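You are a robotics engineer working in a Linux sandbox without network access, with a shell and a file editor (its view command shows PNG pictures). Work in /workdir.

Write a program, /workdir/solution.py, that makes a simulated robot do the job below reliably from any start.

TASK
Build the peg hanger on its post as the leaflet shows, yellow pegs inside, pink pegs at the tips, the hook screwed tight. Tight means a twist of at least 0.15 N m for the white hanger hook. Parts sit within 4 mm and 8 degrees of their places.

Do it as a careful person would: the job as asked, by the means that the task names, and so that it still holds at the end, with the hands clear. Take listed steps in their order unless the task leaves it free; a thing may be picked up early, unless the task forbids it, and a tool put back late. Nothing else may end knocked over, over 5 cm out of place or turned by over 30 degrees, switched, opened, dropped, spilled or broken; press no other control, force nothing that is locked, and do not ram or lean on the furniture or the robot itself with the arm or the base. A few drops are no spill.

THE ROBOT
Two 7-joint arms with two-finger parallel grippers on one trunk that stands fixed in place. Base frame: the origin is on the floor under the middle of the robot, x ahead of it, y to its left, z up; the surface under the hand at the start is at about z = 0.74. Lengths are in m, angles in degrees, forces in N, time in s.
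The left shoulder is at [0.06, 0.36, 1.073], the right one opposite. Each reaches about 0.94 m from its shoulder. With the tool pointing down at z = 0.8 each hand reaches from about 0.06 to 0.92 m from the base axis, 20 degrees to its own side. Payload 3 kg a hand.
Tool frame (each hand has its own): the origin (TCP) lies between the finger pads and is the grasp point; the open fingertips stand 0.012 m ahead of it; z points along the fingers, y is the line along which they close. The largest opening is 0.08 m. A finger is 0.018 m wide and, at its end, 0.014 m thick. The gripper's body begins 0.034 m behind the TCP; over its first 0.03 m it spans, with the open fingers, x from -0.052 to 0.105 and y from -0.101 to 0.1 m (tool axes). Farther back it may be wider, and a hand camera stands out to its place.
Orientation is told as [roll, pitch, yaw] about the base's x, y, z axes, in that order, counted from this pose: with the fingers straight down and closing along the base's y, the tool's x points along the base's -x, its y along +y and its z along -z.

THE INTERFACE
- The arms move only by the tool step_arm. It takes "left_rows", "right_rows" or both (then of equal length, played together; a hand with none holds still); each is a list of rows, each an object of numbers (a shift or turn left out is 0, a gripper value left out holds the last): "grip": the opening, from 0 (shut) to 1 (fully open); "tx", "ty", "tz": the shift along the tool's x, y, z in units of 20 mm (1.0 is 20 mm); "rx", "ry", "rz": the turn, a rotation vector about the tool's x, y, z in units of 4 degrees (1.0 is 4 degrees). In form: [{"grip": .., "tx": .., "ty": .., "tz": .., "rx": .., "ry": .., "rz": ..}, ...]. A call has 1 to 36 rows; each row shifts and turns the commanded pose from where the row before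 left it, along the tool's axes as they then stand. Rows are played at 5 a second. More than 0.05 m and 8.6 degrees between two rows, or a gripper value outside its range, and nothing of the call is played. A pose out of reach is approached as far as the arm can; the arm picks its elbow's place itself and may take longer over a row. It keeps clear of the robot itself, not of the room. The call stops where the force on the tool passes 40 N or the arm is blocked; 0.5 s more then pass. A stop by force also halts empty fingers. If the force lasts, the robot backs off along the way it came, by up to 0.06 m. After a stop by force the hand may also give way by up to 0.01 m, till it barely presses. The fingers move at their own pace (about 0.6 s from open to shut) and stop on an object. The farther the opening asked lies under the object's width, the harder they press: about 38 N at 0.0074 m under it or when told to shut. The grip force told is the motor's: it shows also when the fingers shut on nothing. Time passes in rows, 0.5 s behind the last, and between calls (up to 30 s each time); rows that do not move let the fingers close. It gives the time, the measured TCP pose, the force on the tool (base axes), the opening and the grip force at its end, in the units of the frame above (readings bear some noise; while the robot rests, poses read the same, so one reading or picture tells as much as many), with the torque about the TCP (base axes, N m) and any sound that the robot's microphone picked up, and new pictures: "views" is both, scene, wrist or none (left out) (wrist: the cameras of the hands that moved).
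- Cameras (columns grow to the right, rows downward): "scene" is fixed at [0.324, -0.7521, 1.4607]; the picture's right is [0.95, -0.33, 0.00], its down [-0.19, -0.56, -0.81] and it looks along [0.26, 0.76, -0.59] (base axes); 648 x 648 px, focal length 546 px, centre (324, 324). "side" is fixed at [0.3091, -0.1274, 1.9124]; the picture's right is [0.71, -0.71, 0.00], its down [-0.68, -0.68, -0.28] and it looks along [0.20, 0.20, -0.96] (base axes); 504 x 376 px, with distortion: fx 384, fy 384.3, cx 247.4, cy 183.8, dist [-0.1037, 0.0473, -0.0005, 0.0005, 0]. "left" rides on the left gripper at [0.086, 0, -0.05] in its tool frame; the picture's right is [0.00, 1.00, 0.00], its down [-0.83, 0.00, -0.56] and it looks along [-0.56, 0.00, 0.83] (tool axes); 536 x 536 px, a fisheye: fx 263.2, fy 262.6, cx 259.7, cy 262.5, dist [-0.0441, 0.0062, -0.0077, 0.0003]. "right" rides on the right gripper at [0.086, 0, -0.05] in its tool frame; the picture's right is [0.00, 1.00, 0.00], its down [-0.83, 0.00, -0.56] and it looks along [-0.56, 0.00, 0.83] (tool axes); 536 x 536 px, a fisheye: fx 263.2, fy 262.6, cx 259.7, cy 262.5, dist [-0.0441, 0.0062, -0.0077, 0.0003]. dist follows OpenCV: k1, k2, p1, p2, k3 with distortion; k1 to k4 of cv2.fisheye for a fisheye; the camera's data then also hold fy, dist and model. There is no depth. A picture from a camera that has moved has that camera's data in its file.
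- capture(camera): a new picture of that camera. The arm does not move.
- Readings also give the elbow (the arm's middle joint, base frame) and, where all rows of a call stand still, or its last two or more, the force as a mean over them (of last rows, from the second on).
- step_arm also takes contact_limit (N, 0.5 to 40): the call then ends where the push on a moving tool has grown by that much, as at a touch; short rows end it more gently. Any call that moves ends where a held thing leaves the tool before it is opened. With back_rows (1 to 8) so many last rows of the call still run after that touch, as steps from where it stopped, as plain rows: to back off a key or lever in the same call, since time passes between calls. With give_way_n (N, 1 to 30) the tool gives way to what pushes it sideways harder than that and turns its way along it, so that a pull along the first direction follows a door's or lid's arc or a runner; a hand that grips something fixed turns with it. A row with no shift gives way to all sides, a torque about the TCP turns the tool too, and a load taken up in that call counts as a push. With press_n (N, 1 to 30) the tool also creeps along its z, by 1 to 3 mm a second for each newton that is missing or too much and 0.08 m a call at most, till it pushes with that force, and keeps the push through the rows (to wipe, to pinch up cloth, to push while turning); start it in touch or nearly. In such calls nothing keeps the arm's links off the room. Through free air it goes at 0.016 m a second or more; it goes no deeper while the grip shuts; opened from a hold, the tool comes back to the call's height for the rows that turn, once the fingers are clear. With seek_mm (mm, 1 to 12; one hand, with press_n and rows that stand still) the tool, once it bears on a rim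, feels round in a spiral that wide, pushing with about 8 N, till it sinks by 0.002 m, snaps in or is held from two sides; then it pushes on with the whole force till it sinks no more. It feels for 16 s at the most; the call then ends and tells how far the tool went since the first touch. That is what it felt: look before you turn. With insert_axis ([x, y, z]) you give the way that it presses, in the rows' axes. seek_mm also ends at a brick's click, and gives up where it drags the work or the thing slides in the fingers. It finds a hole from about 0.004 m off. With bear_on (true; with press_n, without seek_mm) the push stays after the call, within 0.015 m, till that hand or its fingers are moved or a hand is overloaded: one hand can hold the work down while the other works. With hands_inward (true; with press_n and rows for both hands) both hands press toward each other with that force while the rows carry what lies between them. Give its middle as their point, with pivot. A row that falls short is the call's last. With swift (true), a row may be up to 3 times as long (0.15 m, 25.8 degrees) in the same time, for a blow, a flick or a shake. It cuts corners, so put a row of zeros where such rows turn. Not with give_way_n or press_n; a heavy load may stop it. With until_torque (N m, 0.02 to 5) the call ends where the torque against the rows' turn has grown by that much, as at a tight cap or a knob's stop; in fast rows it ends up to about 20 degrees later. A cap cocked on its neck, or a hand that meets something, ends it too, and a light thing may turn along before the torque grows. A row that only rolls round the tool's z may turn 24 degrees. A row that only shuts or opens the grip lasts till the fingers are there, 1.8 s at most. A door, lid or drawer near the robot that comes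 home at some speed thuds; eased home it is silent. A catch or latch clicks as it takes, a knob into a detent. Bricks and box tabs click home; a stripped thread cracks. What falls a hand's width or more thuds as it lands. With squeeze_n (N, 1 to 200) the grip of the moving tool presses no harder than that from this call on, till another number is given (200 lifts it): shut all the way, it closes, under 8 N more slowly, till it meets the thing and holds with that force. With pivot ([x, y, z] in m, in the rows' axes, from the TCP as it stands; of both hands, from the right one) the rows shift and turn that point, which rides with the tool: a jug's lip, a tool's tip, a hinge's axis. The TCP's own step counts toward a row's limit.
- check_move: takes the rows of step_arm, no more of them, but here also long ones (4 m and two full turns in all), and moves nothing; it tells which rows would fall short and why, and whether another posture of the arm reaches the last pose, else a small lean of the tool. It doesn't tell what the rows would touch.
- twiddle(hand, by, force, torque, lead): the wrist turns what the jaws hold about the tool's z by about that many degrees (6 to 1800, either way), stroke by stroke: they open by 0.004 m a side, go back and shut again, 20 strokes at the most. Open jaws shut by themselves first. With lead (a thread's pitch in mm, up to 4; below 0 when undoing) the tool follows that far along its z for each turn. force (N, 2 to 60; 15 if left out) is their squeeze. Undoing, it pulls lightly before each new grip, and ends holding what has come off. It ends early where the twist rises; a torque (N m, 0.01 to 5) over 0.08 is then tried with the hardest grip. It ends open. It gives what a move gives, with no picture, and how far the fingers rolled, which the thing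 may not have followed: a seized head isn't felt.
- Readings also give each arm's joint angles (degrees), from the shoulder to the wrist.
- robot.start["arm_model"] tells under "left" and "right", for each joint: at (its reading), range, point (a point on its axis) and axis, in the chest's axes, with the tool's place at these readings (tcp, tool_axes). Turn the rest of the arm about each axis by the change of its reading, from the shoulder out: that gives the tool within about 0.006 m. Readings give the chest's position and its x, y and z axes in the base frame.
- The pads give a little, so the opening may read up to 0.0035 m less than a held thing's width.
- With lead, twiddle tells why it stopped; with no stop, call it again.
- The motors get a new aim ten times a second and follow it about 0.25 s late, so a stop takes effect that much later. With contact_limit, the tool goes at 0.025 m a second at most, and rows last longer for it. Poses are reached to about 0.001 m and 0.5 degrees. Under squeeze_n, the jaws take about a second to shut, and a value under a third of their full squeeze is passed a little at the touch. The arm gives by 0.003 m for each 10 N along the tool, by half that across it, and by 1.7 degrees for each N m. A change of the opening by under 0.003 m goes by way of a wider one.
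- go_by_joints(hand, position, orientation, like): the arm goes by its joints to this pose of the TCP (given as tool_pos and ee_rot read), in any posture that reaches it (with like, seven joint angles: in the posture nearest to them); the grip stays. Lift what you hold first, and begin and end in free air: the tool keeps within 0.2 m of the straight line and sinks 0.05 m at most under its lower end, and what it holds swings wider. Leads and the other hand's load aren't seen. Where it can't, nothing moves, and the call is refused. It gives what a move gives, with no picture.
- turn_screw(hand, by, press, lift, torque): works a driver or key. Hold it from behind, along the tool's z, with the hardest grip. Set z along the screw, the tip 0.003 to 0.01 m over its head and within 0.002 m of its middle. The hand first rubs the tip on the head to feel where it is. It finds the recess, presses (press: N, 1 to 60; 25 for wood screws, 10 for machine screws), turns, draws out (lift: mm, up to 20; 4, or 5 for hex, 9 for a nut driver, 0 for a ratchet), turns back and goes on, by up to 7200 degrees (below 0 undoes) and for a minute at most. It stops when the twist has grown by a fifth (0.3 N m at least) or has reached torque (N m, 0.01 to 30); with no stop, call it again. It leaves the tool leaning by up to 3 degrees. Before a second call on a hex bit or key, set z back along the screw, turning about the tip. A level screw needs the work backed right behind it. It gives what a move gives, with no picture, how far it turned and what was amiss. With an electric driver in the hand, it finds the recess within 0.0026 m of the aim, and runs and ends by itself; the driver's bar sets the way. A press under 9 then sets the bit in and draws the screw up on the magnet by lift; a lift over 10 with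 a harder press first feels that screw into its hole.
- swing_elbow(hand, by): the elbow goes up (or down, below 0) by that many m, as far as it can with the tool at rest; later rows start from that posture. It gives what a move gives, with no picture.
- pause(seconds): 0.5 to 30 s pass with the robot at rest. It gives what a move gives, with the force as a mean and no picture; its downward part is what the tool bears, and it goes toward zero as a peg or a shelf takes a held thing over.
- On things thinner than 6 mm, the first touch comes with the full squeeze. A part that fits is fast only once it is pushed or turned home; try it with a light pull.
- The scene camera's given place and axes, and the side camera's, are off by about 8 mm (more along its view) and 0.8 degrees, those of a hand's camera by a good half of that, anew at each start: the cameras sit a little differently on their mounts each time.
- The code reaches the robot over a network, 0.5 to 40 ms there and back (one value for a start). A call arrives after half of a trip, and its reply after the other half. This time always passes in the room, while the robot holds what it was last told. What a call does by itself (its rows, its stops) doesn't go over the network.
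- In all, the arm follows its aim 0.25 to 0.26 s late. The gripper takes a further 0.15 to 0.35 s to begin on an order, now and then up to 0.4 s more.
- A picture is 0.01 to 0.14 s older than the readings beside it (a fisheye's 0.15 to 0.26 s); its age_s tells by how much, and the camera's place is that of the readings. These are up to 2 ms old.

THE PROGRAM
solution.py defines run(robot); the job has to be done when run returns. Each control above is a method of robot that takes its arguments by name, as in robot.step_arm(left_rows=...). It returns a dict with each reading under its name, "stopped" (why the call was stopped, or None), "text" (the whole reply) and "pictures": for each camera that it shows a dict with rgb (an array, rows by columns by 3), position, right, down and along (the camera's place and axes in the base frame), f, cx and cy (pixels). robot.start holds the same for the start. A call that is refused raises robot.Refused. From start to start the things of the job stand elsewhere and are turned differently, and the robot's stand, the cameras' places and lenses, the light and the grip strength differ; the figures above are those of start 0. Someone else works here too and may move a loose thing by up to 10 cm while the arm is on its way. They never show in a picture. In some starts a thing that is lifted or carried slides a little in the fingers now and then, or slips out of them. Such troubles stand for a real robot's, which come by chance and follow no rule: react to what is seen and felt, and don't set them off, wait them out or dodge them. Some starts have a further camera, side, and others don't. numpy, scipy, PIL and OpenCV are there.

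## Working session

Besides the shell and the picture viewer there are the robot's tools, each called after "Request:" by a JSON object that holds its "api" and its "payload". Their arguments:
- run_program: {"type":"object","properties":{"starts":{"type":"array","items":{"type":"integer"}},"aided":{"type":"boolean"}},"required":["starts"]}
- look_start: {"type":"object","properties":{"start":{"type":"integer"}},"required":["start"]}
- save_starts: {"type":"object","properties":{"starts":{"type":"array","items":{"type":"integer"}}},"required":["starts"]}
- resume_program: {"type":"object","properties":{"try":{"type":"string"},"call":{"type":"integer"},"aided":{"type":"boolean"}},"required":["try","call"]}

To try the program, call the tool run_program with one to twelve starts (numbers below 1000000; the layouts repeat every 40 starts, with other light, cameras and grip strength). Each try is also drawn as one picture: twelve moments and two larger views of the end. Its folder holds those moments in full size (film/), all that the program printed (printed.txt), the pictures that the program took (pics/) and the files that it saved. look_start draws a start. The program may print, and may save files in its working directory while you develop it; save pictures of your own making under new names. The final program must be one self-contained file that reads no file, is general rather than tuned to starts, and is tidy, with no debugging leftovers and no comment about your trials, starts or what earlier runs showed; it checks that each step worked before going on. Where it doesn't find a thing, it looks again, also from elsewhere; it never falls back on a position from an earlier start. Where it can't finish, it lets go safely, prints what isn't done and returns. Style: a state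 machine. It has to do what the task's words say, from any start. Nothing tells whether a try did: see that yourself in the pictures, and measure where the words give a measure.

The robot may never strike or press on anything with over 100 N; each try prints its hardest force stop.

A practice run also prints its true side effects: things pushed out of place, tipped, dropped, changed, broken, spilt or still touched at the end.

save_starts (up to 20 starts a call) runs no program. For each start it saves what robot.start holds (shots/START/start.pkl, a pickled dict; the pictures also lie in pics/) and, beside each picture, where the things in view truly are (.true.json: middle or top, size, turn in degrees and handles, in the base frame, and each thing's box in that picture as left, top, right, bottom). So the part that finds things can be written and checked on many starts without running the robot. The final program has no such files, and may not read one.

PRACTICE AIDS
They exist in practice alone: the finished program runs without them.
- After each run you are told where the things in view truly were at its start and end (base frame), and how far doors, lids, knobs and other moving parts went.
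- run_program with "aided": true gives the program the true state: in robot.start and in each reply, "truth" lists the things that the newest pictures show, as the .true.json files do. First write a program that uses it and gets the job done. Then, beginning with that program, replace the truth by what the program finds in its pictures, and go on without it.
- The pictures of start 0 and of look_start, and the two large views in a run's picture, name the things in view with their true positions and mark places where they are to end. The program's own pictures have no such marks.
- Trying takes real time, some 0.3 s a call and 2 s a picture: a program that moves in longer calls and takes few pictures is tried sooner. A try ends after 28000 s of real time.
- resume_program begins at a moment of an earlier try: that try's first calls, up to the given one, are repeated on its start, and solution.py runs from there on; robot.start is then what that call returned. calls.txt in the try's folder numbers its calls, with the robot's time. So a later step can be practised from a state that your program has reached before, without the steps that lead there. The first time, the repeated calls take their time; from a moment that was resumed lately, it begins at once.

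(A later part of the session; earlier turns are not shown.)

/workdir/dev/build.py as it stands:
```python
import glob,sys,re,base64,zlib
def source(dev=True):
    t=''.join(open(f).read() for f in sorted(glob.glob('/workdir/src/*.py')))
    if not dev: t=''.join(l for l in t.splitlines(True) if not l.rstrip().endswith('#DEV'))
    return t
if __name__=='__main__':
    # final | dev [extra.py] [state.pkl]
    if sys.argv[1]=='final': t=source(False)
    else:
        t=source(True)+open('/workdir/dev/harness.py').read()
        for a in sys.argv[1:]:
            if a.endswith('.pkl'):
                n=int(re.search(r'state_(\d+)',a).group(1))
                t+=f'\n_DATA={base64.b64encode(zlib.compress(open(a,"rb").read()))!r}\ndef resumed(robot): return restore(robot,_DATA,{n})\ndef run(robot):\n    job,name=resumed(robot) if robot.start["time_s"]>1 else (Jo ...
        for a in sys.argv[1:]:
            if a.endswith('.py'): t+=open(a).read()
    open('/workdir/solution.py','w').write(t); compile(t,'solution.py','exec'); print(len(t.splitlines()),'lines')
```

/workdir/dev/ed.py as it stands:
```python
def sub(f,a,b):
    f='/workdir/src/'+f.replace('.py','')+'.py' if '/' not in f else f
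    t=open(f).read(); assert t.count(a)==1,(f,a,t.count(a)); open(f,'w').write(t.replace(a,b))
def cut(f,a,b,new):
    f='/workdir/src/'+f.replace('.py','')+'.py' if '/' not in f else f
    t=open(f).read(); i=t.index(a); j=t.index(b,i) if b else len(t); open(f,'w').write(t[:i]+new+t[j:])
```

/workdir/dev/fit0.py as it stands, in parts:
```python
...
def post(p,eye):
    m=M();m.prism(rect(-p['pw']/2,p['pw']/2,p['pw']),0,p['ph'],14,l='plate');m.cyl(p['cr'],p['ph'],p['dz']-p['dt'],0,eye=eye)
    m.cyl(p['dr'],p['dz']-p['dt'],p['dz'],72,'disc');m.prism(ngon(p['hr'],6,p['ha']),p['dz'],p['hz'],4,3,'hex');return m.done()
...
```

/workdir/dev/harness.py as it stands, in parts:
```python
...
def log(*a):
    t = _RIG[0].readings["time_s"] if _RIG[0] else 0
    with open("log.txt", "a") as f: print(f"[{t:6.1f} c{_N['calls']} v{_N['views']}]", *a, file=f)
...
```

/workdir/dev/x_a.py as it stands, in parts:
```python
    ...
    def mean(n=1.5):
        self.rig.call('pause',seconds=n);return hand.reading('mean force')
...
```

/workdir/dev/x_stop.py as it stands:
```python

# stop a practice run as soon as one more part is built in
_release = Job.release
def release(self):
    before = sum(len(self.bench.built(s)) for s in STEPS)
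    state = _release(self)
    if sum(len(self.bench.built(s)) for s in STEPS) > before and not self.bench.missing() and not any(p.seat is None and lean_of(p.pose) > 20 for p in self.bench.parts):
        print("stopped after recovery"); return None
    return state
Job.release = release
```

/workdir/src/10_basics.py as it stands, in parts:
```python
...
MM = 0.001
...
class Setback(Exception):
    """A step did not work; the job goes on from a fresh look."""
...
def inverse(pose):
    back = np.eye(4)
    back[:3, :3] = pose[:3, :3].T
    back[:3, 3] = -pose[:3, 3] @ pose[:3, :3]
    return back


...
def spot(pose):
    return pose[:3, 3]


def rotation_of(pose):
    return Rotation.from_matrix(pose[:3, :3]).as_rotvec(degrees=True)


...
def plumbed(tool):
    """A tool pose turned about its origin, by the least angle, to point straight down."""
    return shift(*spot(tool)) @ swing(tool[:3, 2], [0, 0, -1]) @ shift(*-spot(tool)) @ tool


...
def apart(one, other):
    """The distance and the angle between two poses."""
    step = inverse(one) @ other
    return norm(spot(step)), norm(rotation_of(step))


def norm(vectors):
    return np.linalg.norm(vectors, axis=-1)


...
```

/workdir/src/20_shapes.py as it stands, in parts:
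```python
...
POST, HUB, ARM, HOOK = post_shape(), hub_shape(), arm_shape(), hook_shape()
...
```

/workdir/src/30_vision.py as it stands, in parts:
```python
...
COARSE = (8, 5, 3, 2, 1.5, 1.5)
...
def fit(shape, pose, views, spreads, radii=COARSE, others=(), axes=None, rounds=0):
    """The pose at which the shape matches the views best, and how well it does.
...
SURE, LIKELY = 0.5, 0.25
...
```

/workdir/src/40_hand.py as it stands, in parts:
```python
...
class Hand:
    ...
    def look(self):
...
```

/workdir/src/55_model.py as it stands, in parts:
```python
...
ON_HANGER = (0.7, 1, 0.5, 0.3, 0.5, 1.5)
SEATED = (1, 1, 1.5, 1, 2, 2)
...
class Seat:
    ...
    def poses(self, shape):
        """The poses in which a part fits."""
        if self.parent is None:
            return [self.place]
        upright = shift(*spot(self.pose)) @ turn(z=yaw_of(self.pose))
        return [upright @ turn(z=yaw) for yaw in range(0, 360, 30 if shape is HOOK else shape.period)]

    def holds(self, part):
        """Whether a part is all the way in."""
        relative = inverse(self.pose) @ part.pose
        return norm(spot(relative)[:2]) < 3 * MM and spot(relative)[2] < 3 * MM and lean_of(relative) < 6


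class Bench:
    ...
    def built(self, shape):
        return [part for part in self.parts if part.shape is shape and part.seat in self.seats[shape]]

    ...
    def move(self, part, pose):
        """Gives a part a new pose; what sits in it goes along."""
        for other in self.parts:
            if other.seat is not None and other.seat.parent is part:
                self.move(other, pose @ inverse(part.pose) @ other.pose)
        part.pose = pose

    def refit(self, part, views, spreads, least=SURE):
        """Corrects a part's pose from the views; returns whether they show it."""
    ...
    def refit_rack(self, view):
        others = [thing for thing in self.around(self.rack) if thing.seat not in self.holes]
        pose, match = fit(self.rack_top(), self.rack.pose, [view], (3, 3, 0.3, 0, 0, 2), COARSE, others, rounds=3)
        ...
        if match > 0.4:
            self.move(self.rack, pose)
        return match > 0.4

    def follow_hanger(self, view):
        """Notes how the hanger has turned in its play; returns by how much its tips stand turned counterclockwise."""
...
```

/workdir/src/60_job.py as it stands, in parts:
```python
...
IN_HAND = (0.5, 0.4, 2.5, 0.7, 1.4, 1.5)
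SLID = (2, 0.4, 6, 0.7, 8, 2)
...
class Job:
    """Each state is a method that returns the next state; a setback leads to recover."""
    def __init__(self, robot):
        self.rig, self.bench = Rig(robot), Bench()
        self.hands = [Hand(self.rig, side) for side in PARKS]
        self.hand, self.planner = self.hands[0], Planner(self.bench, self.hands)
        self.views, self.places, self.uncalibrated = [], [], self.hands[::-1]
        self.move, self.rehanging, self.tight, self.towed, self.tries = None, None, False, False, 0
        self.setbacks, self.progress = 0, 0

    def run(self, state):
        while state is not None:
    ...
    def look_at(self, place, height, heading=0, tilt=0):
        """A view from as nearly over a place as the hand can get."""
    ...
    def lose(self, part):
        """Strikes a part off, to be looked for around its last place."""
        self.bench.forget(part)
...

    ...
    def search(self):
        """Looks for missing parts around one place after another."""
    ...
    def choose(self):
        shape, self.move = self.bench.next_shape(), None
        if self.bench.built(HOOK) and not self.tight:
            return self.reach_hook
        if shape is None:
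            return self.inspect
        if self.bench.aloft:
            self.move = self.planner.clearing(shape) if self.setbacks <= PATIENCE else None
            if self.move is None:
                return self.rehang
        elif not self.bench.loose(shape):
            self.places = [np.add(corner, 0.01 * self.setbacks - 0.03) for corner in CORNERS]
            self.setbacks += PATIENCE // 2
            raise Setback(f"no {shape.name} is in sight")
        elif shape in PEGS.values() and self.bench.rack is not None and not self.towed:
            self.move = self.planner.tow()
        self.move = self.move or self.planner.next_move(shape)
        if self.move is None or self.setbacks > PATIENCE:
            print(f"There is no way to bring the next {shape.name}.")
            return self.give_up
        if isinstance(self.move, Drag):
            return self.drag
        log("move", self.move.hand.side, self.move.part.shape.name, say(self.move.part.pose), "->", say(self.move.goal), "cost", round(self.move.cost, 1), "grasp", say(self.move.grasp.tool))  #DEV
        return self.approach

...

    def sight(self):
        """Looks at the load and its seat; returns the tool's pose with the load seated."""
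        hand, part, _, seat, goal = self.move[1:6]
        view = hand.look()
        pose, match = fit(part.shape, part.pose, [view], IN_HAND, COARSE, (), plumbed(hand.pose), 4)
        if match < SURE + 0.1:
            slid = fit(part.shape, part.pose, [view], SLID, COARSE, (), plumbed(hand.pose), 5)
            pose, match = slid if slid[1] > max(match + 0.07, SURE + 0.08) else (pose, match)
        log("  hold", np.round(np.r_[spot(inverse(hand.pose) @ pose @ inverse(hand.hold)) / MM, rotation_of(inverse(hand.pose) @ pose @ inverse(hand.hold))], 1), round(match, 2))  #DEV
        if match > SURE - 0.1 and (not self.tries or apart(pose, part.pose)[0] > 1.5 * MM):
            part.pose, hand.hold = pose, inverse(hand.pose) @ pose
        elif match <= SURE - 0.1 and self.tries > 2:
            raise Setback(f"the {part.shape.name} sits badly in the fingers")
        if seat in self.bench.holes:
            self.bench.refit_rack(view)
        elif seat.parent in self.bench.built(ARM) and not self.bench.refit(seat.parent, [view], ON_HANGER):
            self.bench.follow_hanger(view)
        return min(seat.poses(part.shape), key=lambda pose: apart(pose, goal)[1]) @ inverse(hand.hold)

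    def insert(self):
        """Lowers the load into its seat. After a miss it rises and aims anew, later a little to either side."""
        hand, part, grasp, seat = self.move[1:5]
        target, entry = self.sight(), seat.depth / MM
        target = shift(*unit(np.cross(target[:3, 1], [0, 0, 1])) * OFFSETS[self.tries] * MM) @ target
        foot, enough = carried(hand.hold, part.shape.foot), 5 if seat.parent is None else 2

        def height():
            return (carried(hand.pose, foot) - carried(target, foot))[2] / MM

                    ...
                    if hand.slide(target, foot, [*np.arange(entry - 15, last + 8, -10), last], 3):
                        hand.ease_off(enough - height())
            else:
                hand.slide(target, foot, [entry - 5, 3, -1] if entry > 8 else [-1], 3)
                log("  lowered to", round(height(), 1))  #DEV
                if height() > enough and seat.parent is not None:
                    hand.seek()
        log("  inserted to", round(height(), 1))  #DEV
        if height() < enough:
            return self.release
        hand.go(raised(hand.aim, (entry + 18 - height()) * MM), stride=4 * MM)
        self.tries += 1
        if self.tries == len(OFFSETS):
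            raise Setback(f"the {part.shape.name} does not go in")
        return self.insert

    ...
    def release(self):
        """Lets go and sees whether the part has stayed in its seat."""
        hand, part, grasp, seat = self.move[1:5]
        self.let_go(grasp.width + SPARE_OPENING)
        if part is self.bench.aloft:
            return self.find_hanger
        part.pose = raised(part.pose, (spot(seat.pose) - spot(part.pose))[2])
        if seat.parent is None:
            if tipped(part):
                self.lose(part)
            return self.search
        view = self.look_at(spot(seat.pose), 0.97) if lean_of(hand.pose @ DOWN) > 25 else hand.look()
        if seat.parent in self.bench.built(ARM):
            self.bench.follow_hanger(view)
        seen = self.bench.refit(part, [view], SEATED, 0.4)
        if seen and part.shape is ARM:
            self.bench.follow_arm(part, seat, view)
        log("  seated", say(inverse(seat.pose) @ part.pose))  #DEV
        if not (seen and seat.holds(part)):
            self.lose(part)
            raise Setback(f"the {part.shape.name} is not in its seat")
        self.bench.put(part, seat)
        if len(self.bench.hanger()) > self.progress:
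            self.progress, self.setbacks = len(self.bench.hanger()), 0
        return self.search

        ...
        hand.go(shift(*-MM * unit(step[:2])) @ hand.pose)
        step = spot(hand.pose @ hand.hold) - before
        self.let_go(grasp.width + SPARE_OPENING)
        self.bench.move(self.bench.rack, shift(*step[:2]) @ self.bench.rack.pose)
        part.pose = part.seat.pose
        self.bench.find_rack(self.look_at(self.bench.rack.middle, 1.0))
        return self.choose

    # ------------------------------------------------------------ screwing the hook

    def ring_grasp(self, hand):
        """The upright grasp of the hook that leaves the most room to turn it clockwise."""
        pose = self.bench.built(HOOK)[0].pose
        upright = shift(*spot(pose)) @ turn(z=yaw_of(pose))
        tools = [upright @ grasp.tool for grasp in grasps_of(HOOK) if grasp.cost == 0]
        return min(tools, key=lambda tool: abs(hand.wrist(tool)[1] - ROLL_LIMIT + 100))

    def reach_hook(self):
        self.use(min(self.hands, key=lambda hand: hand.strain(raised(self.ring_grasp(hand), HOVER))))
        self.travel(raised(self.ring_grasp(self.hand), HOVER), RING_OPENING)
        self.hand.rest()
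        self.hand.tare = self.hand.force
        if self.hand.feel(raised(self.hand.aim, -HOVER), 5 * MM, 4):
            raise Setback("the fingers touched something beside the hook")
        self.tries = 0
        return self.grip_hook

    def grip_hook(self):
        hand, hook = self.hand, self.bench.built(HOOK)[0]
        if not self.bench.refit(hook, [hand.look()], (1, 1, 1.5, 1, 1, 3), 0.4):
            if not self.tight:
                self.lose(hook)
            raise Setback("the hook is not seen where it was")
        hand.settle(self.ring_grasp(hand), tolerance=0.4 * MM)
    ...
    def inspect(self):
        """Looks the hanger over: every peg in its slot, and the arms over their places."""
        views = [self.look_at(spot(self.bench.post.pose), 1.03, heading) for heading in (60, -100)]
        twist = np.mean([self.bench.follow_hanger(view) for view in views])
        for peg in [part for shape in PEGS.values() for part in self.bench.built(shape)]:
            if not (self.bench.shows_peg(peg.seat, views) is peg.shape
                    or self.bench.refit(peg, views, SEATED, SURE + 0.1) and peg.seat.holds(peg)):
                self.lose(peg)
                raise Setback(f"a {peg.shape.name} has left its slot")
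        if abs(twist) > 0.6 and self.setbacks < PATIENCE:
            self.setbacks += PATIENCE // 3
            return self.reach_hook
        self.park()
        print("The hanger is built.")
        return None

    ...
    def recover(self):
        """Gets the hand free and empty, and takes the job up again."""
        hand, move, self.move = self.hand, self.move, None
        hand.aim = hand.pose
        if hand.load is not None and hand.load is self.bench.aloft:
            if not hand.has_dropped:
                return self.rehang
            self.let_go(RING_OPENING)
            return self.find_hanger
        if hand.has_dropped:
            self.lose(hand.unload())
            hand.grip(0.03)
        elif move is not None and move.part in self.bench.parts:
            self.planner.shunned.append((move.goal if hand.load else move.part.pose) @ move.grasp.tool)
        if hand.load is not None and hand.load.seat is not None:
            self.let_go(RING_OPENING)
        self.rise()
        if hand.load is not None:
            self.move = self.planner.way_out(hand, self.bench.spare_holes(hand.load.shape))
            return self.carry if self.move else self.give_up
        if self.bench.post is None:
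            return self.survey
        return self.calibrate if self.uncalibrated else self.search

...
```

View /workdir/dev/a.png

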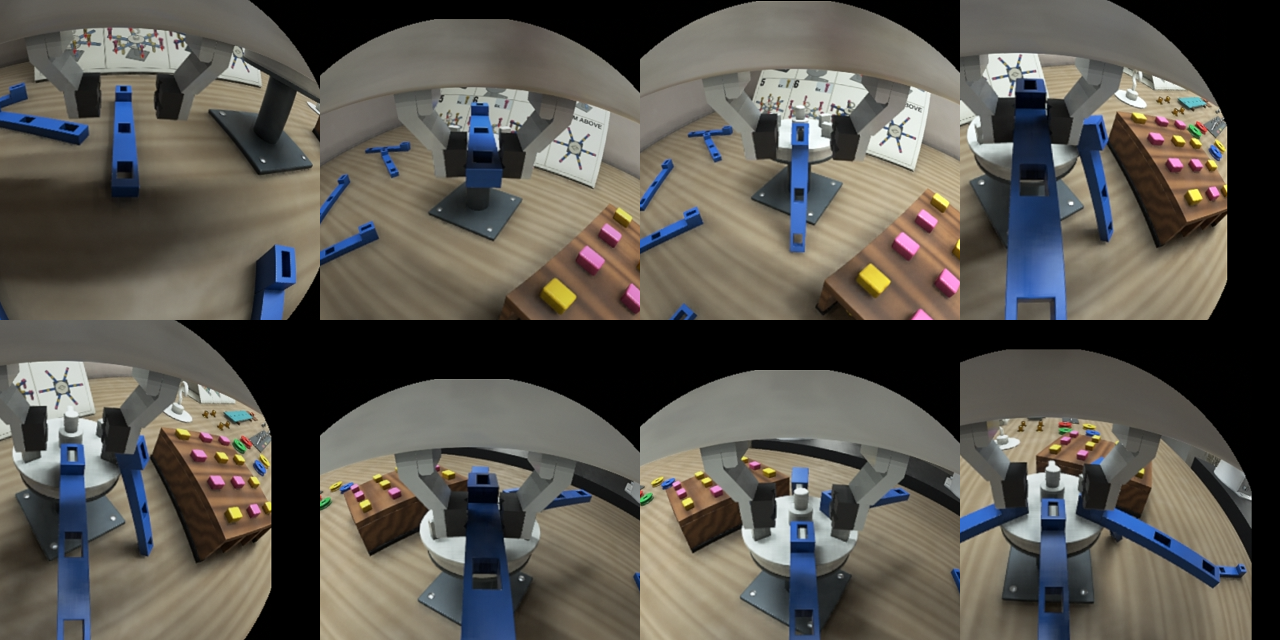

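```bash
cd /workdir; sed -n '1,326p' src/40_hand.py
```

```text
# ---------------------------------------------------------------- the hands

ROW_KEYS = ("tx", "ty", "tz", "rx", "ry", "rz")
FULL_OPENING = 0.08
REACH = (0.26, 0.708)
ROLL_LIMIT = 152
ELBOW_ROOM = 0.11


class Dropped(Setback):
    """The held part has left the fingers."""


class Rig:
    """The robot and its newest readings."""

    def __init__(self, robot):
        self.robot, self.readings = robot, robot.start

    def call(self, control, **arguments):
        try:
            self.readings = getattr(self.robot, control)(**arguments)
        except self.robot.Refused as refusal:
            raise Setback(f"{control} was refused: {refusal}") from None
        return self.readings["stopped"]


class Linkage:
    """An arm's joints. Like the robot, it follows a path with the least joint motion."""

    def __init__(self, model, chest):
        self.zero, self.ranges = np.array(model["at"]), np.array(model["range"])
        self.points, self.axes = carried(chest, model["point"]), unit(np.array(model["axis"]) @ chest[:3, :3].T)
        self.tool = chest @ framed(model["tcp"], model["tool_axes"])

    def frames(self, joints):
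        """The tool's pose, the joints' places and the Jacobian."""
        moved, points, axes = EYE, [], []
        for point, axis, angle in zip(self.points, self.axes, joints - self.zero):
            points.append(carried(moved, point))
            axes.append(moved[:3, :3] @ axis)
            moved = moved @ shift(*point) @ turn(*axis * angle) @ shift(*-point)
        tool = moved @ self.tool
        return tool, np.array(points), np.c_[np.cross(axes, spot(tool) - points), axes].T

    def follow(self, joints, pose):
        for share in (0.5, 1, 1):
            tool, _, jacobian = self.frames(joints)
            miss = np.r_[spot(pose) - spot(tool), np.radians(rotation_of(pose @ inverse(tool)))]
            step = jacobian.T @ np.linalg.solve(jacobian @ jacobian.T + 1e-4 * np.eye(6), miss)
            joints = joints + share * np.degrees(step)
        return joints

    def swings(self, joints, way):
        """The postures that the elbow passes as it swings one way with the tool at rest."""
        tool, postures, last = self.frames(joints)[0], [], way * np.array([1, 0, -1, 0, 1, 0, 0])
        for _ in range(10):
            idle = np.linalg.svd(self.frames(joints)[2])[2][-1]
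            last = idle * np.sign(idle @ last)
            joints = self.follow(joints + 15 * last, tool)
            postures.append(joints)
        return postures

    def postures(self, joints, poses):
        return list(itertools.accumulate(poses, self.follow, initial=joints))[1:]

    def elbow(self, joints):
        return self.frames(joints)[1][3]

    def unease(self, joints, wall):
        """Over 1 where the elbow leans far or nears the wall, or where a joint nears its end."""
        shoulder, elbow, wrist = self.frames(joints)[1][[0, 3, 4]]
        side = unit(np.cross(wrist - shoulder, [0, 0, 1]))
        lean = abs(side @ (elbow - shoulder)) / (norm(np.cross(elbow - shoulder, unit(wrist - shoulder))) + 0.03)
        spare = np.delete(np.minimum(joints - self.ranges[:, 0], self.ranges[:, 1] - joints), 3).min()
        return max(lean / 0.45, abs(joints[[0, 2]]).max() / 95, (20 - spare) / 12, (elbow[1] - wall + 0.16) / 0.045)


class Hand:
    """One arm with its gripper and camera. The aim is the pose last asked of it."""

    def __init__(self, rig, side):
        self.rig, self.side = rig, side
        self.sign = 1 if side == "left" else -1
        start = rig.readings
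        self.linkage = Linkage(start["arm_model"][side], framed(start["chest position"], start["chest axes"]))
        self.shoulder = self.linkage.points[0]
        self.mount, self.wood, self.aim = MOUNT, None, self.pose
        self.load, self.hold, self.tare, self.active = None, None, np.zeros(3), True

    def reading(self, name):
        return np.array(self.rig.readings[f"{self.side}_{name}"])

    @property
    def pose(self):
        pose = shift(*self.reading("tool_pos"))
        pose[:3, :3] = Rotation.from_euler("xyz", self.reading("ee_rot"), degrees=True).as_matrix()
        return pose @ DOWN

    @property
    def width(self):
        return float(self.reading("gripper_width"))

    @property
    def force(self):
        """The force on the tool; a steady mean if the hand has just rested."""
        return self.reading("mean force" if f"{self.side}_mean force" in self.rig.readings else "wrist_force")

    def wrist(self, tool):
        """Where the wrist is for a tool pose, and the last joint's turn from mid-range."""
        axis = tool[:3, 2]
        knuckle = spot(tool) - 0.2104 * axis
        ray = knuckle - self.shoulder
        outward = unit(ray - (ray @ axis) * axis)
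        roll = np.degrees(np.arctan2(-outward @ tool[:3, 1], -outward @ tool[:3, 0]))
        return knuckle - 0.088 * outward, wrapped(roll + 45 * self.sign)

    def backbend(self, tool, wrist):
        """By how much the tool points higher than the forearm does with the elbow up."""
        ray = wrist - self.shoulder
        stretch, level = norm(ray), norm(ray[:2])
        slope = np.arctan2(-ray[2], level) + np.arccos((stretch ** 2 + 0.0476) / (0.786 * stretch)) + 0.21
        return np.degrees(np.arcsin(np.sin(slope) * tool[:2, 2] @ ray[:2] / level + np.cos(slope) * tool[2, 2]))

    def strain(self, tool):
        """Zero for an easy pose, growing toward the arm's limits, infinite beyond them."""
        wrist, roll = self.wrist(tool)
        stretch = norm(wrist - self.shoulder)
        if not REACH[0] < stretch < REACH[1] or abs(roll) > ROLL_LIMIT or lean_of(tool @ DOWN) > 78:
            return np.inf
        bend = self.backbend(tool, wrist)
        if bend > 20:
            return np.inf
        return sum(max(0.0, term) for term in ((stretch - REACH[1]) / 0.02 + 2, (abs(roll) - ROLL_LIMIT) / 20 + 1, bend / 10))

    def within_reach(self, tool):
        wrist, roll = self.wrist(tool)
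        return REACH[0] - 0.01 < norm(wrist - self.shoulder) < REACH[1] + 0.006 and abs(roll) < ROLL_LIMIT + 8

    def attitude(self, tool):
        """A pose as position, lean and a heading that is counted within the wrist's range."""
        hinge = np.cross([0, 0, -1], tool[:3, 2])
        lean = unit(hinge) * lean_of(tool @ DOWN)
        heading = yaw_of(turn(*-lean) @ tool @ DOWN)
        ray = spot(tool) - self.shoulder
        expected = np.degrees(np.arctan2(ray[1], ray[0])) + self.wrist(tool)[1] - 45 * self.sign
        return np.r_[spot(tool), lean, expected + wrapped(heading - expected)]

    def line(self, start, end, stride=0.04, twist=7.5):
        """The poses along the straight way from one pose to another."""
        states = self.attitude(start), self.attitude(end)
        change = states[1] - states[0]
        count = int(max(norm(change[:3]) / stride, np.hypot(norm(change[3:6]), change[6]) / twist) + 0.999)
        return [shift(*state[:3]) @ turn(*state[3:6]) @ turn(z=state[6]) @ DOWN
                for state in np.linspace(*states, max(count, 1) + 1)[1:]]

    def play(self, poses, opening=None, **options):
        """Goes through the poses; returns why it was stopped, if it was."""
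        for done in range(0, len(poses), 36):
            rows = []
            for pose in poses[done:done + 36]:
                step = inverse(self.aim) @ pose
                rows.append(dict(zip(ROW_KEYS, np.r_[spot(step) / 0.02, rotation_of(step) / 4].round(5).tolist())))
                self.aim = pose
            if opening is not None:
                rows[0]["grip"] = float(opening / FULL_OPENING)
            stopped = self.rig.call("step_arm", **{self.side + "_rows": rows}, **options)
            distance, angle = apart(self.aim, self.pose)
            if not stopped and (distance > 4 * MM or angle > 1.5): log("  SHORT", round(distance / MM, 1), round(angle, 1), [l[:150] for l in self.rig.readings["text"].split("\n") if not l.startswith(("left_", "right_", "chest", "time"))])  #DEV
            if stopped or distance > 4 * MM or angle > 1.5:
                self.aim = self.pose
            self.check_load()
            if stopped:
                return stopped
        return None

    def unload(self):
        """Notes that the load stays where it is now; returns it."""
        part, self.load = self.load, None
        part.pose = self.pose @ self.hold
        return part

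    @property
    def has_dropped(self):
        return self.load is not None and self.width < 1.5 * MM

    def check_load(self):
        if self.has_dropped:
            raise Dropped(f"the {self.load.shape.name} slipped out")

    def fly(self, poses, opening=None):
        """Goes through poses in free air."""
        stopped = self.play(poses, opening)
        if stopped or apart(self.pose, poses[-1])[0] > 0.012:
            raise Setback(f"the {self.side} hand did not arrive ({stopped})")

    def go(self, goal, opening=None, stride=0.04):
        self.fly(self.line(self.aim, goal, stride), opening)

    def travel(self, space, goal, opening=None):
        """Goes to a goal by a free way, and stops to set the elbow where it would drift too far."""
        width = opening or self.width
        corners = [self.aim, *space.route(self, goal, width)]
        poses = [pose for start, end in zip(corners, corners[1:]) for pose in self.line(start, end)]

        def unease(joints, count):
            way = [self.aim, *poses, raised(goal, -0.04)][:count + 2]
            return max(self.linkage.unease(posture, space.walls[1]) for posture in self.linkage.postures(joints, way))

        def roomy(pose):
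            return space.travel_gap(self, pose, width) > 0.02

        while poses:
            joints, count = self.reading("joint angles"), len(poses)
            if unease(joints, count) > 1:
                count = next((n for n in range(6 if roomy(self.aim) else 1, count) if roomy(poses[n - 1])), count)
                if roomy(self.aim) and unease(joints, count + 2) > 1:
                    self.swing_elbow(lambda posture: unease(posture, count + 4))
                ahead = self.linkage.postures(self.reading("joint angles"), poses[:count])
                limit = max(space.walls[1] - ELBOW_ROOM, self.linkage.elbow(joints)[1] + 5 * MM)
                count = next((n for n, posture in enumerate(ahead) if self.linkage.elbow(posture)[1] > limit), count)
                if not count:
                    raise Setback("the elbow would come too near the wall")
            self.fly(poses[:count], opening)
            del poses[:count]

    def swing_elbow(self, unease):
        joints = self.reading("joint angles")
        swings = [self.linkage.swings(joints, way) for way in (1, -1)]
        options = [swing[:count] for swing in swings for count in range(1, len(swing) + 1)]
        best = min([[joints]] + options, key=lambda postures: unease(postures[-1]) + 0.02 * len(postures))
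        log("swing", self.side, len(best), round(unease(joints), 2), round(unease(best[-1]), 2))  #DEV
        with contextlib.suppress(Setback):
            for posture in best[::-3][::-1]:
                self.rig.call("go_by_joints", hand=self.side, like=posture.tolist(),
                              position=self.reading("tool_pos").tolist(), orientation=self.reading("ee_rot").tolist())
        self.aim = self.pose

    def feel(self, goal, stride, limit):
        """Goes to a goal unless it touches something on the way; returns whether it did."""
        for _ in range(2):
            if not self.play(self.line(self.aim, goal, stride), contact_limit=limit):
                return False
            if norm(self.push()) > 0.8:
                break
        return True

    def push(self):
        """The steady force on the tool, beyond what it bore in free air."""
        self.rest()
        return self.force - self.tare

    def corrected(self, target, point):
        """The aim that brings a point of the tool most of the way to where it is at the target."""
        miss = carried(target, point) - carried(self.pose, point)
        skew = rotation_of(target @ inverse(self.pose))
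        pivot = shift(*carried(self.aim, point))
        return shift(*miss * [0.8, 0.8, 1]) @ pivot @ turn(*0.7 * skew) @ inverse(pivot) @ self.aim

    def settle(self, target, point=(0, 0, 0), tolerance=0.35 * MM):
        for _ in range(4):
            miss = carried(target, point) - carried(self.pose, point)
            if norm(miss * [1, 1, 0.3]) < tolerance and apart(target, self.pose)[1] < 0.6:
                break
            self.play(self.line(self.aim, self.corrected(target, point)))

    def slide(self, target, point, heights, limit):
        """Goes to each of these heights (mm) over a target, which gives way to a push from the side.

        Returns whether something stopped it.
        """
        for height in heights:
            miss, push = carried(self.pose, point) - carried(target, point), (self.force - self.tare) * [1, 1, 0]
            if norm(push) > 2:
                target = shift(*unit(push) * (unit(push) @ miss + 0.15 * MM * norm(push))) @ target
            stride = MM if abs(miss[2] / MM - height) < 8.5 else 3 * MM
            touched = self.feel(self.corrected(raised(target, height * MM), point), stride, limit)
            log("    slide", round(height, 1), ((carried(self.pose, point) - carried(target, point)) / MM).round(1), (self.force - self.tare).round(1), touched)  #DEV
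            if touched or abs(self.force[2] - self.tare[2]) > limit + 1:
                return True
        return False

    def ease_off(self, most):
        """Rises, by up to so many mm, until the load no longer presses on anything."""
        for _ in np.arange(0, most, 2):
            if self.push()[2] < 0.7:
                break
            self.go(raised(self.aim, 2 * MM))

    def roll(self, angle, stride, **options):
        """Turns about the tool's axis, clockwise as seen from behind; returns whether it was stopped."""
        angles = np.linspace(0, angle, int(abs(angle) / stride + 0.999) + 1)[1:]
        return self.play([self.aim @ turn(z=angle) for angle in angles], **options) is not None

    def seek(self):
        """Feels round for the way in, then pushes home."""
        down = (self.aim[:3, :3].T @ [0, 0, -1]).tolist()
        self.rig.call("step_arm", **{self.side + "_rows": [{}] * 3}, press_n=3, seek_mm=3, insert_axis=down)
        self.aim = self.pose
        self.check_load()

    def rub(self, step):
        """Moves along the table while the fingertips press down."""
        down = (self.aim[:3, :3].T @ [0, 0, -1]).tolist()
        way = self.line(self.aim, shift(*step) @ self.aim, 4 * MM)
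        self.play([self.aim] * 3 + way, press_n=4, insert_axis=down, contact_limit=15)
        self.aim = self.pose

    def grip(self, opening):
        self.rig.call("step_arm", **{self.side + "_rows": [{"grip": float(opening / FULL_OPENING)}]})

    def rest(self):
        self.rig.call("pause", seconds=0.5)
        self.check_load()

    def look(self):
        self.rest()
        if self.load is not None:
            self.load.pose = self.pose @ self.hold
        self.tare = self.force
        view = View(self.rig.robot.capture(camera=self.side)["pictures"][self.side], self)
        if self.wood is None:
            self.wood = view.wood
        return view
```

```bash
cd /workdir; cat > dev/t63.py <<'E'
import re,glob,collections,numpy as np
rows=[]
for f in sorted(glob.glob('/workdir/runs/0[23][0-9]_*/log.txt')):
    if f.split('/')[3]<'021': continue
    cur=None;state=None;last={}
    for l in open(f):
        m=re.search(r'\] move (\w+) (.+?) \[.*-> \[([^\]]+)\].*grasp \[([^\]]+)\] \[([^\]]+)\]',l)
        if m: cur=dict(run=f.split('/')[3],shape=m[2],z=float(m[3].split()[2]),x=float(m[4].split()[0]),seek=0,tries=0)
        m=re.search(r'STATE (\w+)',l)
        if m:
            state=m[1]
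            if cur and state=='insert': cur['tries']+=1
        m=re.search(r'refit (.+?) \[.*match ([0-9.]+)',l)
        if m: last[m[1]]=float(m[2])
        m=re.search(r'inserted to (\S+)',l)
        if m and cur: cur['h']=float(m[1])
        m=re.search(r'c(\d+) v\d+\]   seated \[([^\]]+)\] \[([^\]]+)\]',l)
        if m and cur:
            cur.update(c=m[1],match=last.get(cur['shape']),off=[float(v) for v in m[2].split()],rot=[float(v) for v in m[3].split()]);rows.append(cur);cur=None
for sh in ('hub','arm','hook','yellow peg','pink peg'):
    r=[x for x in rows if x['shape']==sh];ms=np.array([x['match'] for x in r])
    print(sh,len(r),np.percentile(ms,[0,1,5,25,50]).round(2),'low:',[(x['run'][:3]+':'+x['run'][9:],x['c'],x['match']) for x in r if x['match']<0.55][:14])
for gx in sorted({round(x['x']) for x in rows if x['shape']=='arm'}):
    r=[x for x in rows if x['shape']=='arm' and round(x['x'])==gx]
    print(gx,len(r),'retries',sum(x['tries']>1 for x in r),'z',np.percentile([x['off'][2] for x in r],[50,90,100]).round(1),'pitch',np.percentile([x['rot'][1] for x in r],[50,100]).round(1),'match',np.percentile([x['match'] for x in r],[0,10,50]).round(2))
E
python dev/t63.py; grep -n -E "STOPPED" runs/035_start26/log.txt | grep -v "as much as was asked\|sank\|torque\|twist" | cut -c1-220 | head
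```

```text
hub 61 [0.63 0.64 0.68 0.73 0.74] low: []
arm 363 [0.34 0.67 0.77 0.83 0.87] low: [('022:10', '236', 0.34), ('035:26', '153', 0.42)]
hook 54 [0.6  0.61 0.64 0.69 0.73] low: []
yellow peg 326 [0.   0.   0.64 0.76 0.83] low: [('025:52', '602', 0.14), ('029:86', '782', 0.0), ('035:26', '529', 0.0), ('035:26', '797', 0.0), ('035:26', '893', 0.0), ('035:26', '986', 0.0)]
pink peg 249 [0.6  0.61 0.67 0.77 0.81] low: []
0 8 retries 0 z [-0.5 -0.1  0. ] pitch [-0.2 -0.1] match [0.86 0.88 0.92]
25 273 retries 2 z [0.4 0.8 1.3] pitch [2.  2.7] match [0.69 0.8  0.87]
45 22 retries 1 z [0.6 0.7 0.7] pitch [2.4 3.2] match [0.64 0.81 0.86]
70 22 retries 0 z [0.6 1.  1.1] pitch [2.3 2.8] match [0.75 0.8  0.9 ]
88 1 retries 0 z [0.4 0.4 0.4] pitch [0.2 0.2] match [0.34 0.34 0.34]
95 18 retries 0 z [0.5 0.7 0.8] pitch [2.3 2.8] match [0.78 0.81 0.86]
112 19 retries 1 z [0.5 1.  4. ] pitch [2.  2.6] match [0.42 0.71 0.83]
535:[1109.5 c612 v89]   STOPPED stopped in row 11 (right hand): the force on the tool passed its limit at 40 N (the readings are from after the stop); the commanded pose is now the measured one
```

```bash
cd /workdir; d=runs/035_start26; awk '/ c(5[3-9][0-9]|6[01][0-9]) /' $d/log.txt | grep -v -E "refit|read seat|slide" | cut -c1-175 | tail -32; sed -n '609,613p' $d/calls.txt | cut -c1-260; grep -h -B3 "passed its limit at 40" runs/032_start128/log.txt | cut -c1-170
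```

```text
[ 928.5 c556 v77] STATE search 10:00:22
[ 943.7 c565 v80]   around yellow peg [(0.84, [613.0, -41.0, 747.0]), (0.84, [613.0, -41.0, 747.0])]
[ 943.7 c565 v80]   found yellow peg [612.8 -40.7 747. ] [90.7  0.  87.3] 0.84
[ 943.7 c565 v80] STATE search 10:01:13
[ 943.7 c565 v80] STATE choose 10:01:13
[ 943.7 c565 v80] STATE drag 10:01:44
[ 943.7 c565 v80] drag right [612.8 -40.7 747. ] [90.7  0.  87.3] tool [570.7 -45.3 767.1] [132.   22.9 180. ] [-0.001  0.1  ]
[ 979.2 c568 v80] swing right 2 1.6 0.63
[ 992.2 c575 v81]   STOPPED stopped in row 17 (right hand): the force on the tool changed by as much as was asked; the commanded pose now lies on the row's line, as far along 
[ 992.2 c575 v81]   dragged [568.    3.3 754.8] [ 131.8   23.  -179.9] [-0.53  0.15  0.78]
[ 993.6 c576 v81] STATE search 10:03:40
[1007.9 c585 v84]   around yellow peg [(0.81, [615.0, -30.0, 747.0]), (0.81, [615.0, -30.0, 747.0])]
[1007.9 c585 v84]   found yellow peg [614.5 -30.2 747. ] [92.9 -0.  87.3] 0.81
[1007.9 c585 v84] STATE search 10:04:34
[1007.9 c585 v84] STATE choose 10:04:34
[1007.9 c585 v84] STATE drag 10:05:00
[1007.9 c585 v84] drag right [614.5 -30.2 747. ] [92.9 -0.  87.3] tool [584.4 -27.6 768.1] [-40.  -35.4 180. ] [0.023 0.066]
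[1045.5 c590 v85]   STOPPED stopped in row 7 (right hand): the force on the tool changed by as much as was asked; the commanded pose now lies on the row's line, as far along a
[1047.7 c592 v85]   STOPPED stopped in row 3 (right hand): the force on the tool changed by as much as was asked; the commanded pose now lies on the row's line, as far along a
[1053.5 c594 v85]   SHORT 10.0 0.6 ["right joints allow a turn about the tool's z of: [230.0, -160.0]"]
[1053.5 c594 v85]   dragged [608.4  37.  755.1] [-39.6 -35.6 179.5] [-1.59 -2.09  2.53]
[1054.9 c595 v85] STATE search 10:06:45
[1069.8 c604 v88]   around yellow peg [(0.82, [628.0, -4.0, 747.0]), (0.82, [628.0, -4.0, 747.0])]
[1069.8 c604 v88]   found yellow peg [627.7  -4.4 747. ] [94.6  0.  87.3] 0.82
[1069.8 c604 v88] STATE search 10:07:41
[1069.8 c604 v88] STATE choose 10:07:41
[1069.8 c604 v88] STATE drag 10:08:02
[1069.8 c604 v88] drag right [627.7  -4.4 747. ] [94.6  0.  87.3] tool [594.8  -4.9 765.2] [-137.5    2.6  180. ] [0.012 0.038]
[1104.7 c609 v89]   STOPPED stopped in row 7 (right hand): the force on the tool changed by as much as was asked; the commanded pose now lies on the row's line, as far along a
[1109.5 c612 v89]   STOPPED stopped in row 11 (right hand): the force on the tool passed its limit at 40 N (the readings are from after the stop); the commanded pose is now th
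[1109.5 c612 v89]   dragged [601.1  18.5 762.7] [-137.3    2.9 -179.7] [ 0.09  1.1  -0.18]
[1110.9 c613 v89] STATE search 10:09:45
609 1104.7 s step_arm
610 1105.7 s pause
611 1106.9 s step_arm
612 1109.5 s step_arm
613 1110.9 s step_arm
[1092.8 c541 v90]   lowered to 0.2
[1092.8 c541 v90]   inserted to 0.2
[1092.8 c541 v90] STATE release 08:08:03
[1093.8 c542 v90]   STOPPED stopped in row 1 (right hand): the force on the tool passed its limit at 40 N (the readings are from after the stop); the commanded pose is no
```

```bash
cd /workdir; cat > /tmp/e4.py <<'E'
from ed import *
cut('60_job','    def sight(self):','    def insert(self):','''    def see_load(self):
        """Looks how the load sits in the fingers; returns the view."""
        hand, part = self.move[1:3]
        view = hand.look()
        pose, match = fit(part.shape, part.pose, [view], IN_HAND, COARSE, (), plumbed(hand.pose), 4)
        if match < SURE + 0.1:
            slid = fit(part.shape, part.pose, [view], SLID, COARSE, (), plumbed(hand.pose), 5)
            pose, match = slid if slid[1] > max(match + 0.07, SURE + 0.08) else (pose, match)
        log("  hold", np.round(np.r_[spot(inverse(hand.pose) @ pose @ inverse(hand.hold)) / MM, rotation_of(inverse(hand.pose) @ pose @ inverse(hand.hold))], 1), round(match, 2))  #DEV
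        if match > SURE - 0.1 and (not self.tries or apart(pose, part.pose)[0] > 1.5 * MM):
            part.pose, hand.hold = pose, inverse(hand.pose) @ pose
        elif match <= SURE - 0.1 and self.tries > 2:
            raise Setback(f"the {part.shape.name} sits badly in the fingers")
        return view

    def sight(self):
        """Looks at the load and its seat; returns the tool's pose with the load seated."""
        hand, part, _, seat, goal = self.move[1:6]
        view = self.see_load()
        if seat in self.bench.holes:
            self.bench.refit_rack(view)
        elif seat.parent in self.bench.built(ARM) and not self.bench.refit(seat.parent, [view], ON_HANGER):
            self.bench.follow_hanger(view)
        return min(seat.poses(part.shape), key=lambda pose: apart(pose, goal)[1]) @ inverse(hand.hold)

    def has_swung(self):
        """An arm that is held far from its socket may turn in the fingers instead of sliding onto its tab."""
        hand, part, _, seat = self.move[1:5]
        if part.shape is not ARM or seat.parent is None or norm(spot(hand.hold)) < 0.06:
            return False
        self.see_load()
        return (spot(part.pose) - spot(seat.pose))[2] > 4 * MM

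''')
sub('60_job','''        if height() < enough:
            return self.release
''','''        if height() < enough and not self.has_swung():
            return self.release
''')
sub('60_job','seen = self.bench.refit(part, [view], SEATED, 0.4)','seen = self.bench.refit(part, [view], SEATED, SURE + 0.05)')
sub('60_job','''        if shape is None:
            return self.inspect
''','''        if shape is None:
            return self.inspect
        if shape is HOOK and not (self.arms_checked or self.bench.aloft):
            return self.check_arms
''')
sub('60_job','''        self.setbacks, self.progress = 0, 0

''','''        self.setbacks, self.progress, self.arms_checked = 0, 0, False

''')
sub('60_job','''        hand, move, self.move = self.hand, self.move, None
        hand.aim = hand.pose
''','''        hand, move, self.move, self.arms_checked = self.hand, self.move, None, False
        hand.aim = hand.pose
''')
sub('60_job','''    # ------------------------------------------------------------ screwing the hook

''','''    # ------------------------------------------------------------ screwing the hook

    def overlook(self):
        """Two views of the hanger from above, and by how much it stands turned."""
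        views = [self.look_at(spot(self.bench.post.pose), 1.03, heading) for heading in (60, -100)]
        return views, np.mean([self.bench.follow_hanger(view) for view in views])

    def check_arms(self):
        """Sees that every arm is home, before the hook locks them."""
        views, _ = self.overlook()
        for arm in self.bench.built(ARM):
            if not (self.bench.refit(arm, views, SEATED) and arm.seat.holds(arm)):
                self.lose(arm)
                raise Setback("an arm has left its tab")
        self.arms_checked = True
        return self.choose

''')
sub('60_job','''        views = [self.look_at(spot(self.bench.post.pose), 1.03, heading) for heading in (60, -100)]
        twist = np.mean([self.bench.follow_hanger(view) for view in views])
        for peg in''','''        views, twist = self.overlook()
        for peg in''')
E
PYTHONPATH=dev python /tmp/e4.py; grep -n "arms_checked" dev/*.py | head -3; grep -n "def resumed" -A22 dev/build.py dev/*.py | head -50; ls runs/035_start26/state_01[34]*
```

```text
dev/build.py:14:                t+=f'\n_DATA={base64.b64encode(zlib.compress(open(a,"rb").read()))!r}\ndef resumed(robot): return restore(robot,_DATA,{n})\ndef run(robot):\n    job,name=resumed(robot) if robot.start["time_s"]>1 else (Job(robot),"survey")\n    job.run(getattr(job,name))\n'
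dev/build.py-15-        for a in sys.argv[1:]:
dev/build.py-16-            if a.endswith('.py'): t+=open(a).read()
dev/build.py-17-    open('/workdir/solution.py','w').write(t); compile(t,'solution.py','exec'); print(len(t.splitlines()),'lines')
--
dev/build.py:14:                t+=f'\n_DATA={base64.b64encode(zlib.compress(open(a,"rb").read()))!r}\ndef resumed(robot): return restore(robot,_DATA,{n})\ndef run(robot):\n    job,name=resumed(robot) if robot.start["time_s"]>1 else (Job(robot),"survey")\n    job.run(getattr(job,name))\n'
dev/build.py-15-        for a in sys.argv[1:]:
dev/build.py-16-            if a.endswith('.py'): t+=open(a).read()
dev/build.py-17-    open('/workdir/solution.py','w').write(t); compile(t,'solution.py','exec'); print(len(t.splitlines()),'lines')
--
dev/x_reset.py:3:def resumed(robot):
dev/x_reset.py-4-    job, name = _resumed(robot); job.setbacks = 0; job.planner.shunned = []
dev/x_reset.py-5-    return job, name
runs/035_start26/state_0132_grasp.pkl
runs/035_start26/state_0140_carry.pkl
runs/035_start26/state_0141_insert.pkl
runs/035_start26/state_0149_release.pkl
```

```bash
cd /workdir; cat > dev/x_stop2.py <<'E'

Job.arms_checked = False
def reach_hook(self):
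    print("stopped before screwing"); return None
Job.reach_hook = reach_hook
E
echo "Job.arms_checked = False" >> dev/x_stop.py; python dev/build.py dev runs/035_start26/state_0141_insert.pkl dev/x_stop2.py
```

```text
2566 lines
```

Request:
{"api": "resume_program", "payload": {"try": "035_start26", "call": 141}}

```text
start 26: the program ran to its end; ended at 527 s after 173 calls; force stops 0; side effects: none; picture: runs/036_start26/film.png
truly, at the start (base frame, m): white hanger hub middle [0.834, -0.193, 0.765], turned -93.0 degrees; blue hanger arm middle [0.801, 0.128, 0.75], turned 169.0 degrees; yellow hanger peg middle [0.579, -0.082, 0.778], turned -112.0 degrees; pink hanger peg middle [0.561, -0.128, 0.778], turned -112.0 degrees; blue hanger arm middle [0.535, 0.164, 0.75], turned 153.0 degrees; yellow hanger peg middle [0.585, -0.192, 0.778], turned -112.0 degrees; pink hanger peg middle [0.622, -0.099, 0.778], turned -112.0 degrees; blue hanger arm middle [0.602, 0.292, 0.75], turned -150.0 degrees; yellow hanger peg middle [0.542, -0.175, 0.778], turned -112.0 degrees; pink hanger peg middle [0.604, -0.145, 0.778], turned -112.0 degrees; blue hanger arm middle [0.789, -0.05, 0.75], turned -87.0 degrees; yellow hanger peg middle [0.646, -0.163, 0.778], turned -112.0 degrees; pink hanger peg middle [0.665, -0.116, 0.778], turned -112.0 degrees; blue hanger arm middle [0.721, 0.199, 0.75], turned 172.0 degrees; yellow hanger peg middle [0.628, -0.209, 0.778], turned -112.0 degrees; pink hanger peg middle [0.67, -0.226, 0.778], turned -112.0 degrees
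truly, at the end (base frame, m): white hanger hub middle [0.71, 0.05, 0.843], turned -89.0 degrees; blue hanger arm middle [0.788, 0.098, 0.844], turned 31.0 degrees; yellow hanger peg middle [0.579, -0.082, 0.778], turned -112.0 degrees; pink hanger peg middle [0.561, -0.128, 0.778], turned -112.0 degrees; blue hanger arm middle [0.63, 0.094, 0.844], turned 151.0 degrees; yellow hanger peg middle [0.585, -0.192, 0.778], turned -112.0 degrees; pink hanger peg middle [0.622, -0.099, 0.778], turned -112.0 degrees; blue hanger arm middle [0.708, 0.142, 0.844], turned 91.0 degrees; yellow hanger peg middle [0.542, -0.175, 0.778], turned -112.0 degrees; pink hanger peg middle [0.604, -0.145, 0.778], turned -112.0 degrees; blue hanger arm middle [0.712, -0.042, 0.844], turned -89.0 degrees; yellow hanger peg middle [0.646, -0.163, 0.778], turned -112.0 degrees; pink hanger peg middle [0.665, -0.116, 0.778], turned -112.0 degrees; blue hanger arm middle [0.632, 0.002, 0.844], turned -149.0 degrees; yellow hanger peg middle [0.628, -0.209, 0.778], turned -112.0 degrees; pink hanger peg middle [0.67, -0.226, 0.778], turned -112.0 degrees
stopped before screwing
```

```bash
cd /workdir; d=runs/036_start26; awk '/ c1[4-7][0-9] /' $d/log.txt | grep -v "STATE\|refit hub" | cut -c1-130 | head -24; echo ...; awk '/STATE check_arms/{f=1} f' $d/log.txt | grep -E "refit arm|STATE (choose|check)" | cut -c1-120 | tail -9
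```

```text
[ 252.7 c143 v1]   hold [-0.  -0.   0.1  0.2 -0.4  0.4] 0.93
[ 254.2 c144 v1]     slide 26.0 [ 0.3 -0.3 27.3] [-0.4 -0.3  0.6] False
[ 259.3 c149 v1]     slide 13.0 [ 0.4 -0.4 14.3] [-0.2 -0.3  0.3] False
[ 260.7 c150 v1]     slide 3 [ 0.3 -0.7  3. ] [-0.4 -0.   0.3] False
[ 262.0 c151 v1]     slide -1 [ 0.3  0.3 -0.1] [ 0.4 -1.9  2. ] False
[ 262.0 c151 v1]   lowered to -0.1
[ 262.0 c151 v1]   inserted to -0.1
[ 263.0 c153 v2]   hold [ 0.  -0.  -0.1  0.1 -0.4 -0.1] 0.88
[ 267.2 c157 v3]   refit arm [679.   31.8 837.3] [-150.     2.8    0.2] moved [1.3 2.5] match 0.83
[ 267.2 c157 v3]   seated [-0.6 -0.5  0.8] [-0.3  2.7  0.1]
[ 267.2 c157 v3] move left arm [584.7 138.5 740. ] [153.2   0.    0. ] -> [678.5  67.1 836.4] [150.4   0.    0. ] cost 0.8 grasp [
[ 271.6 c160 v4]   side up [np.float64(0.93), np.float64(0.76)]
[ 271.6 c160 v4]   refit arm [584.2 138.5 740.1] [153.4   0.    0. ] moved [0.5 0.2] match 0.93
[ 279.3 c167 v4]   grip 0.0151 [0.2 0.4 0.3]
[ 283.6 c171 v5]   hold [ 0.4 -0.1 -0.3 -0.1  0.1  0.1] 0.75
[ 285.2 c172 v5]     slide 26.0 [-0.2 -0.7 26.4] [-0.2  0.6 -0.2] False
[ 290.8 c177 v5]   STOPPED stopped in row 9 (left hand): the force on the tool changed by as much as was asked; the commanded pose
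[ 292.8 c179 v5]     slide 13.0 [-1.1 -0.8 13.4] [-0.5  1.  -0.2] False
...
[ 492.0 c293 v20]   refit arm [740.4  68.1 836.4] [31.2  2.3  0.1] moved [0.5 0.4] match 0.83
[ 492.0 c293 v20]   refit arm [709.7  85.1 836.3] [91.2  1.9  0.3] moved [0.3 0.4] match 0.85
[ 492.0 c293 v20]   refit arm [679.6  31.3 836.6] [-148.8    2.2   -0.6] moved [0.3 0.8] match 0.78
[ 492.0 c293 v20]   refit arm [741.7  32.5 836.5] [-28.4   2.3   0. ] moved [0.1 0.3] match 0.82
[ 492.0 c293 v20]   refit arm [679.2  66.9 836.2] [151.3   2.1  -0.5] moved [0.2 0.5] match 0.85
[ 492.0 c293 v20]   refit arm [711.2  13.8 836. ] [-88.9   2.1  -0.1] moved [0.7 0.2] match 0.88
[ 492.0 c293 v20]   refit arm [740.3  68.2 836.9] [31.1  2.5  0. ] moved [0.5 0.2] match 0.8
[ 492.0 c293 v20] STATE choose 11:43:44
[ 527.0 c314 v23] STATE choose 11:44:17
```

```bash
cd /workdir; cat > dev/x_miss.py <<'E'

OFFSETS = (2.6,) + OFFSETS[1:]
E
python dev/build.py dev runs/035_start26/state_0141_insert.pkl dev/x_stop.py dev/x_miss.py
```

```text
2574 lines
```

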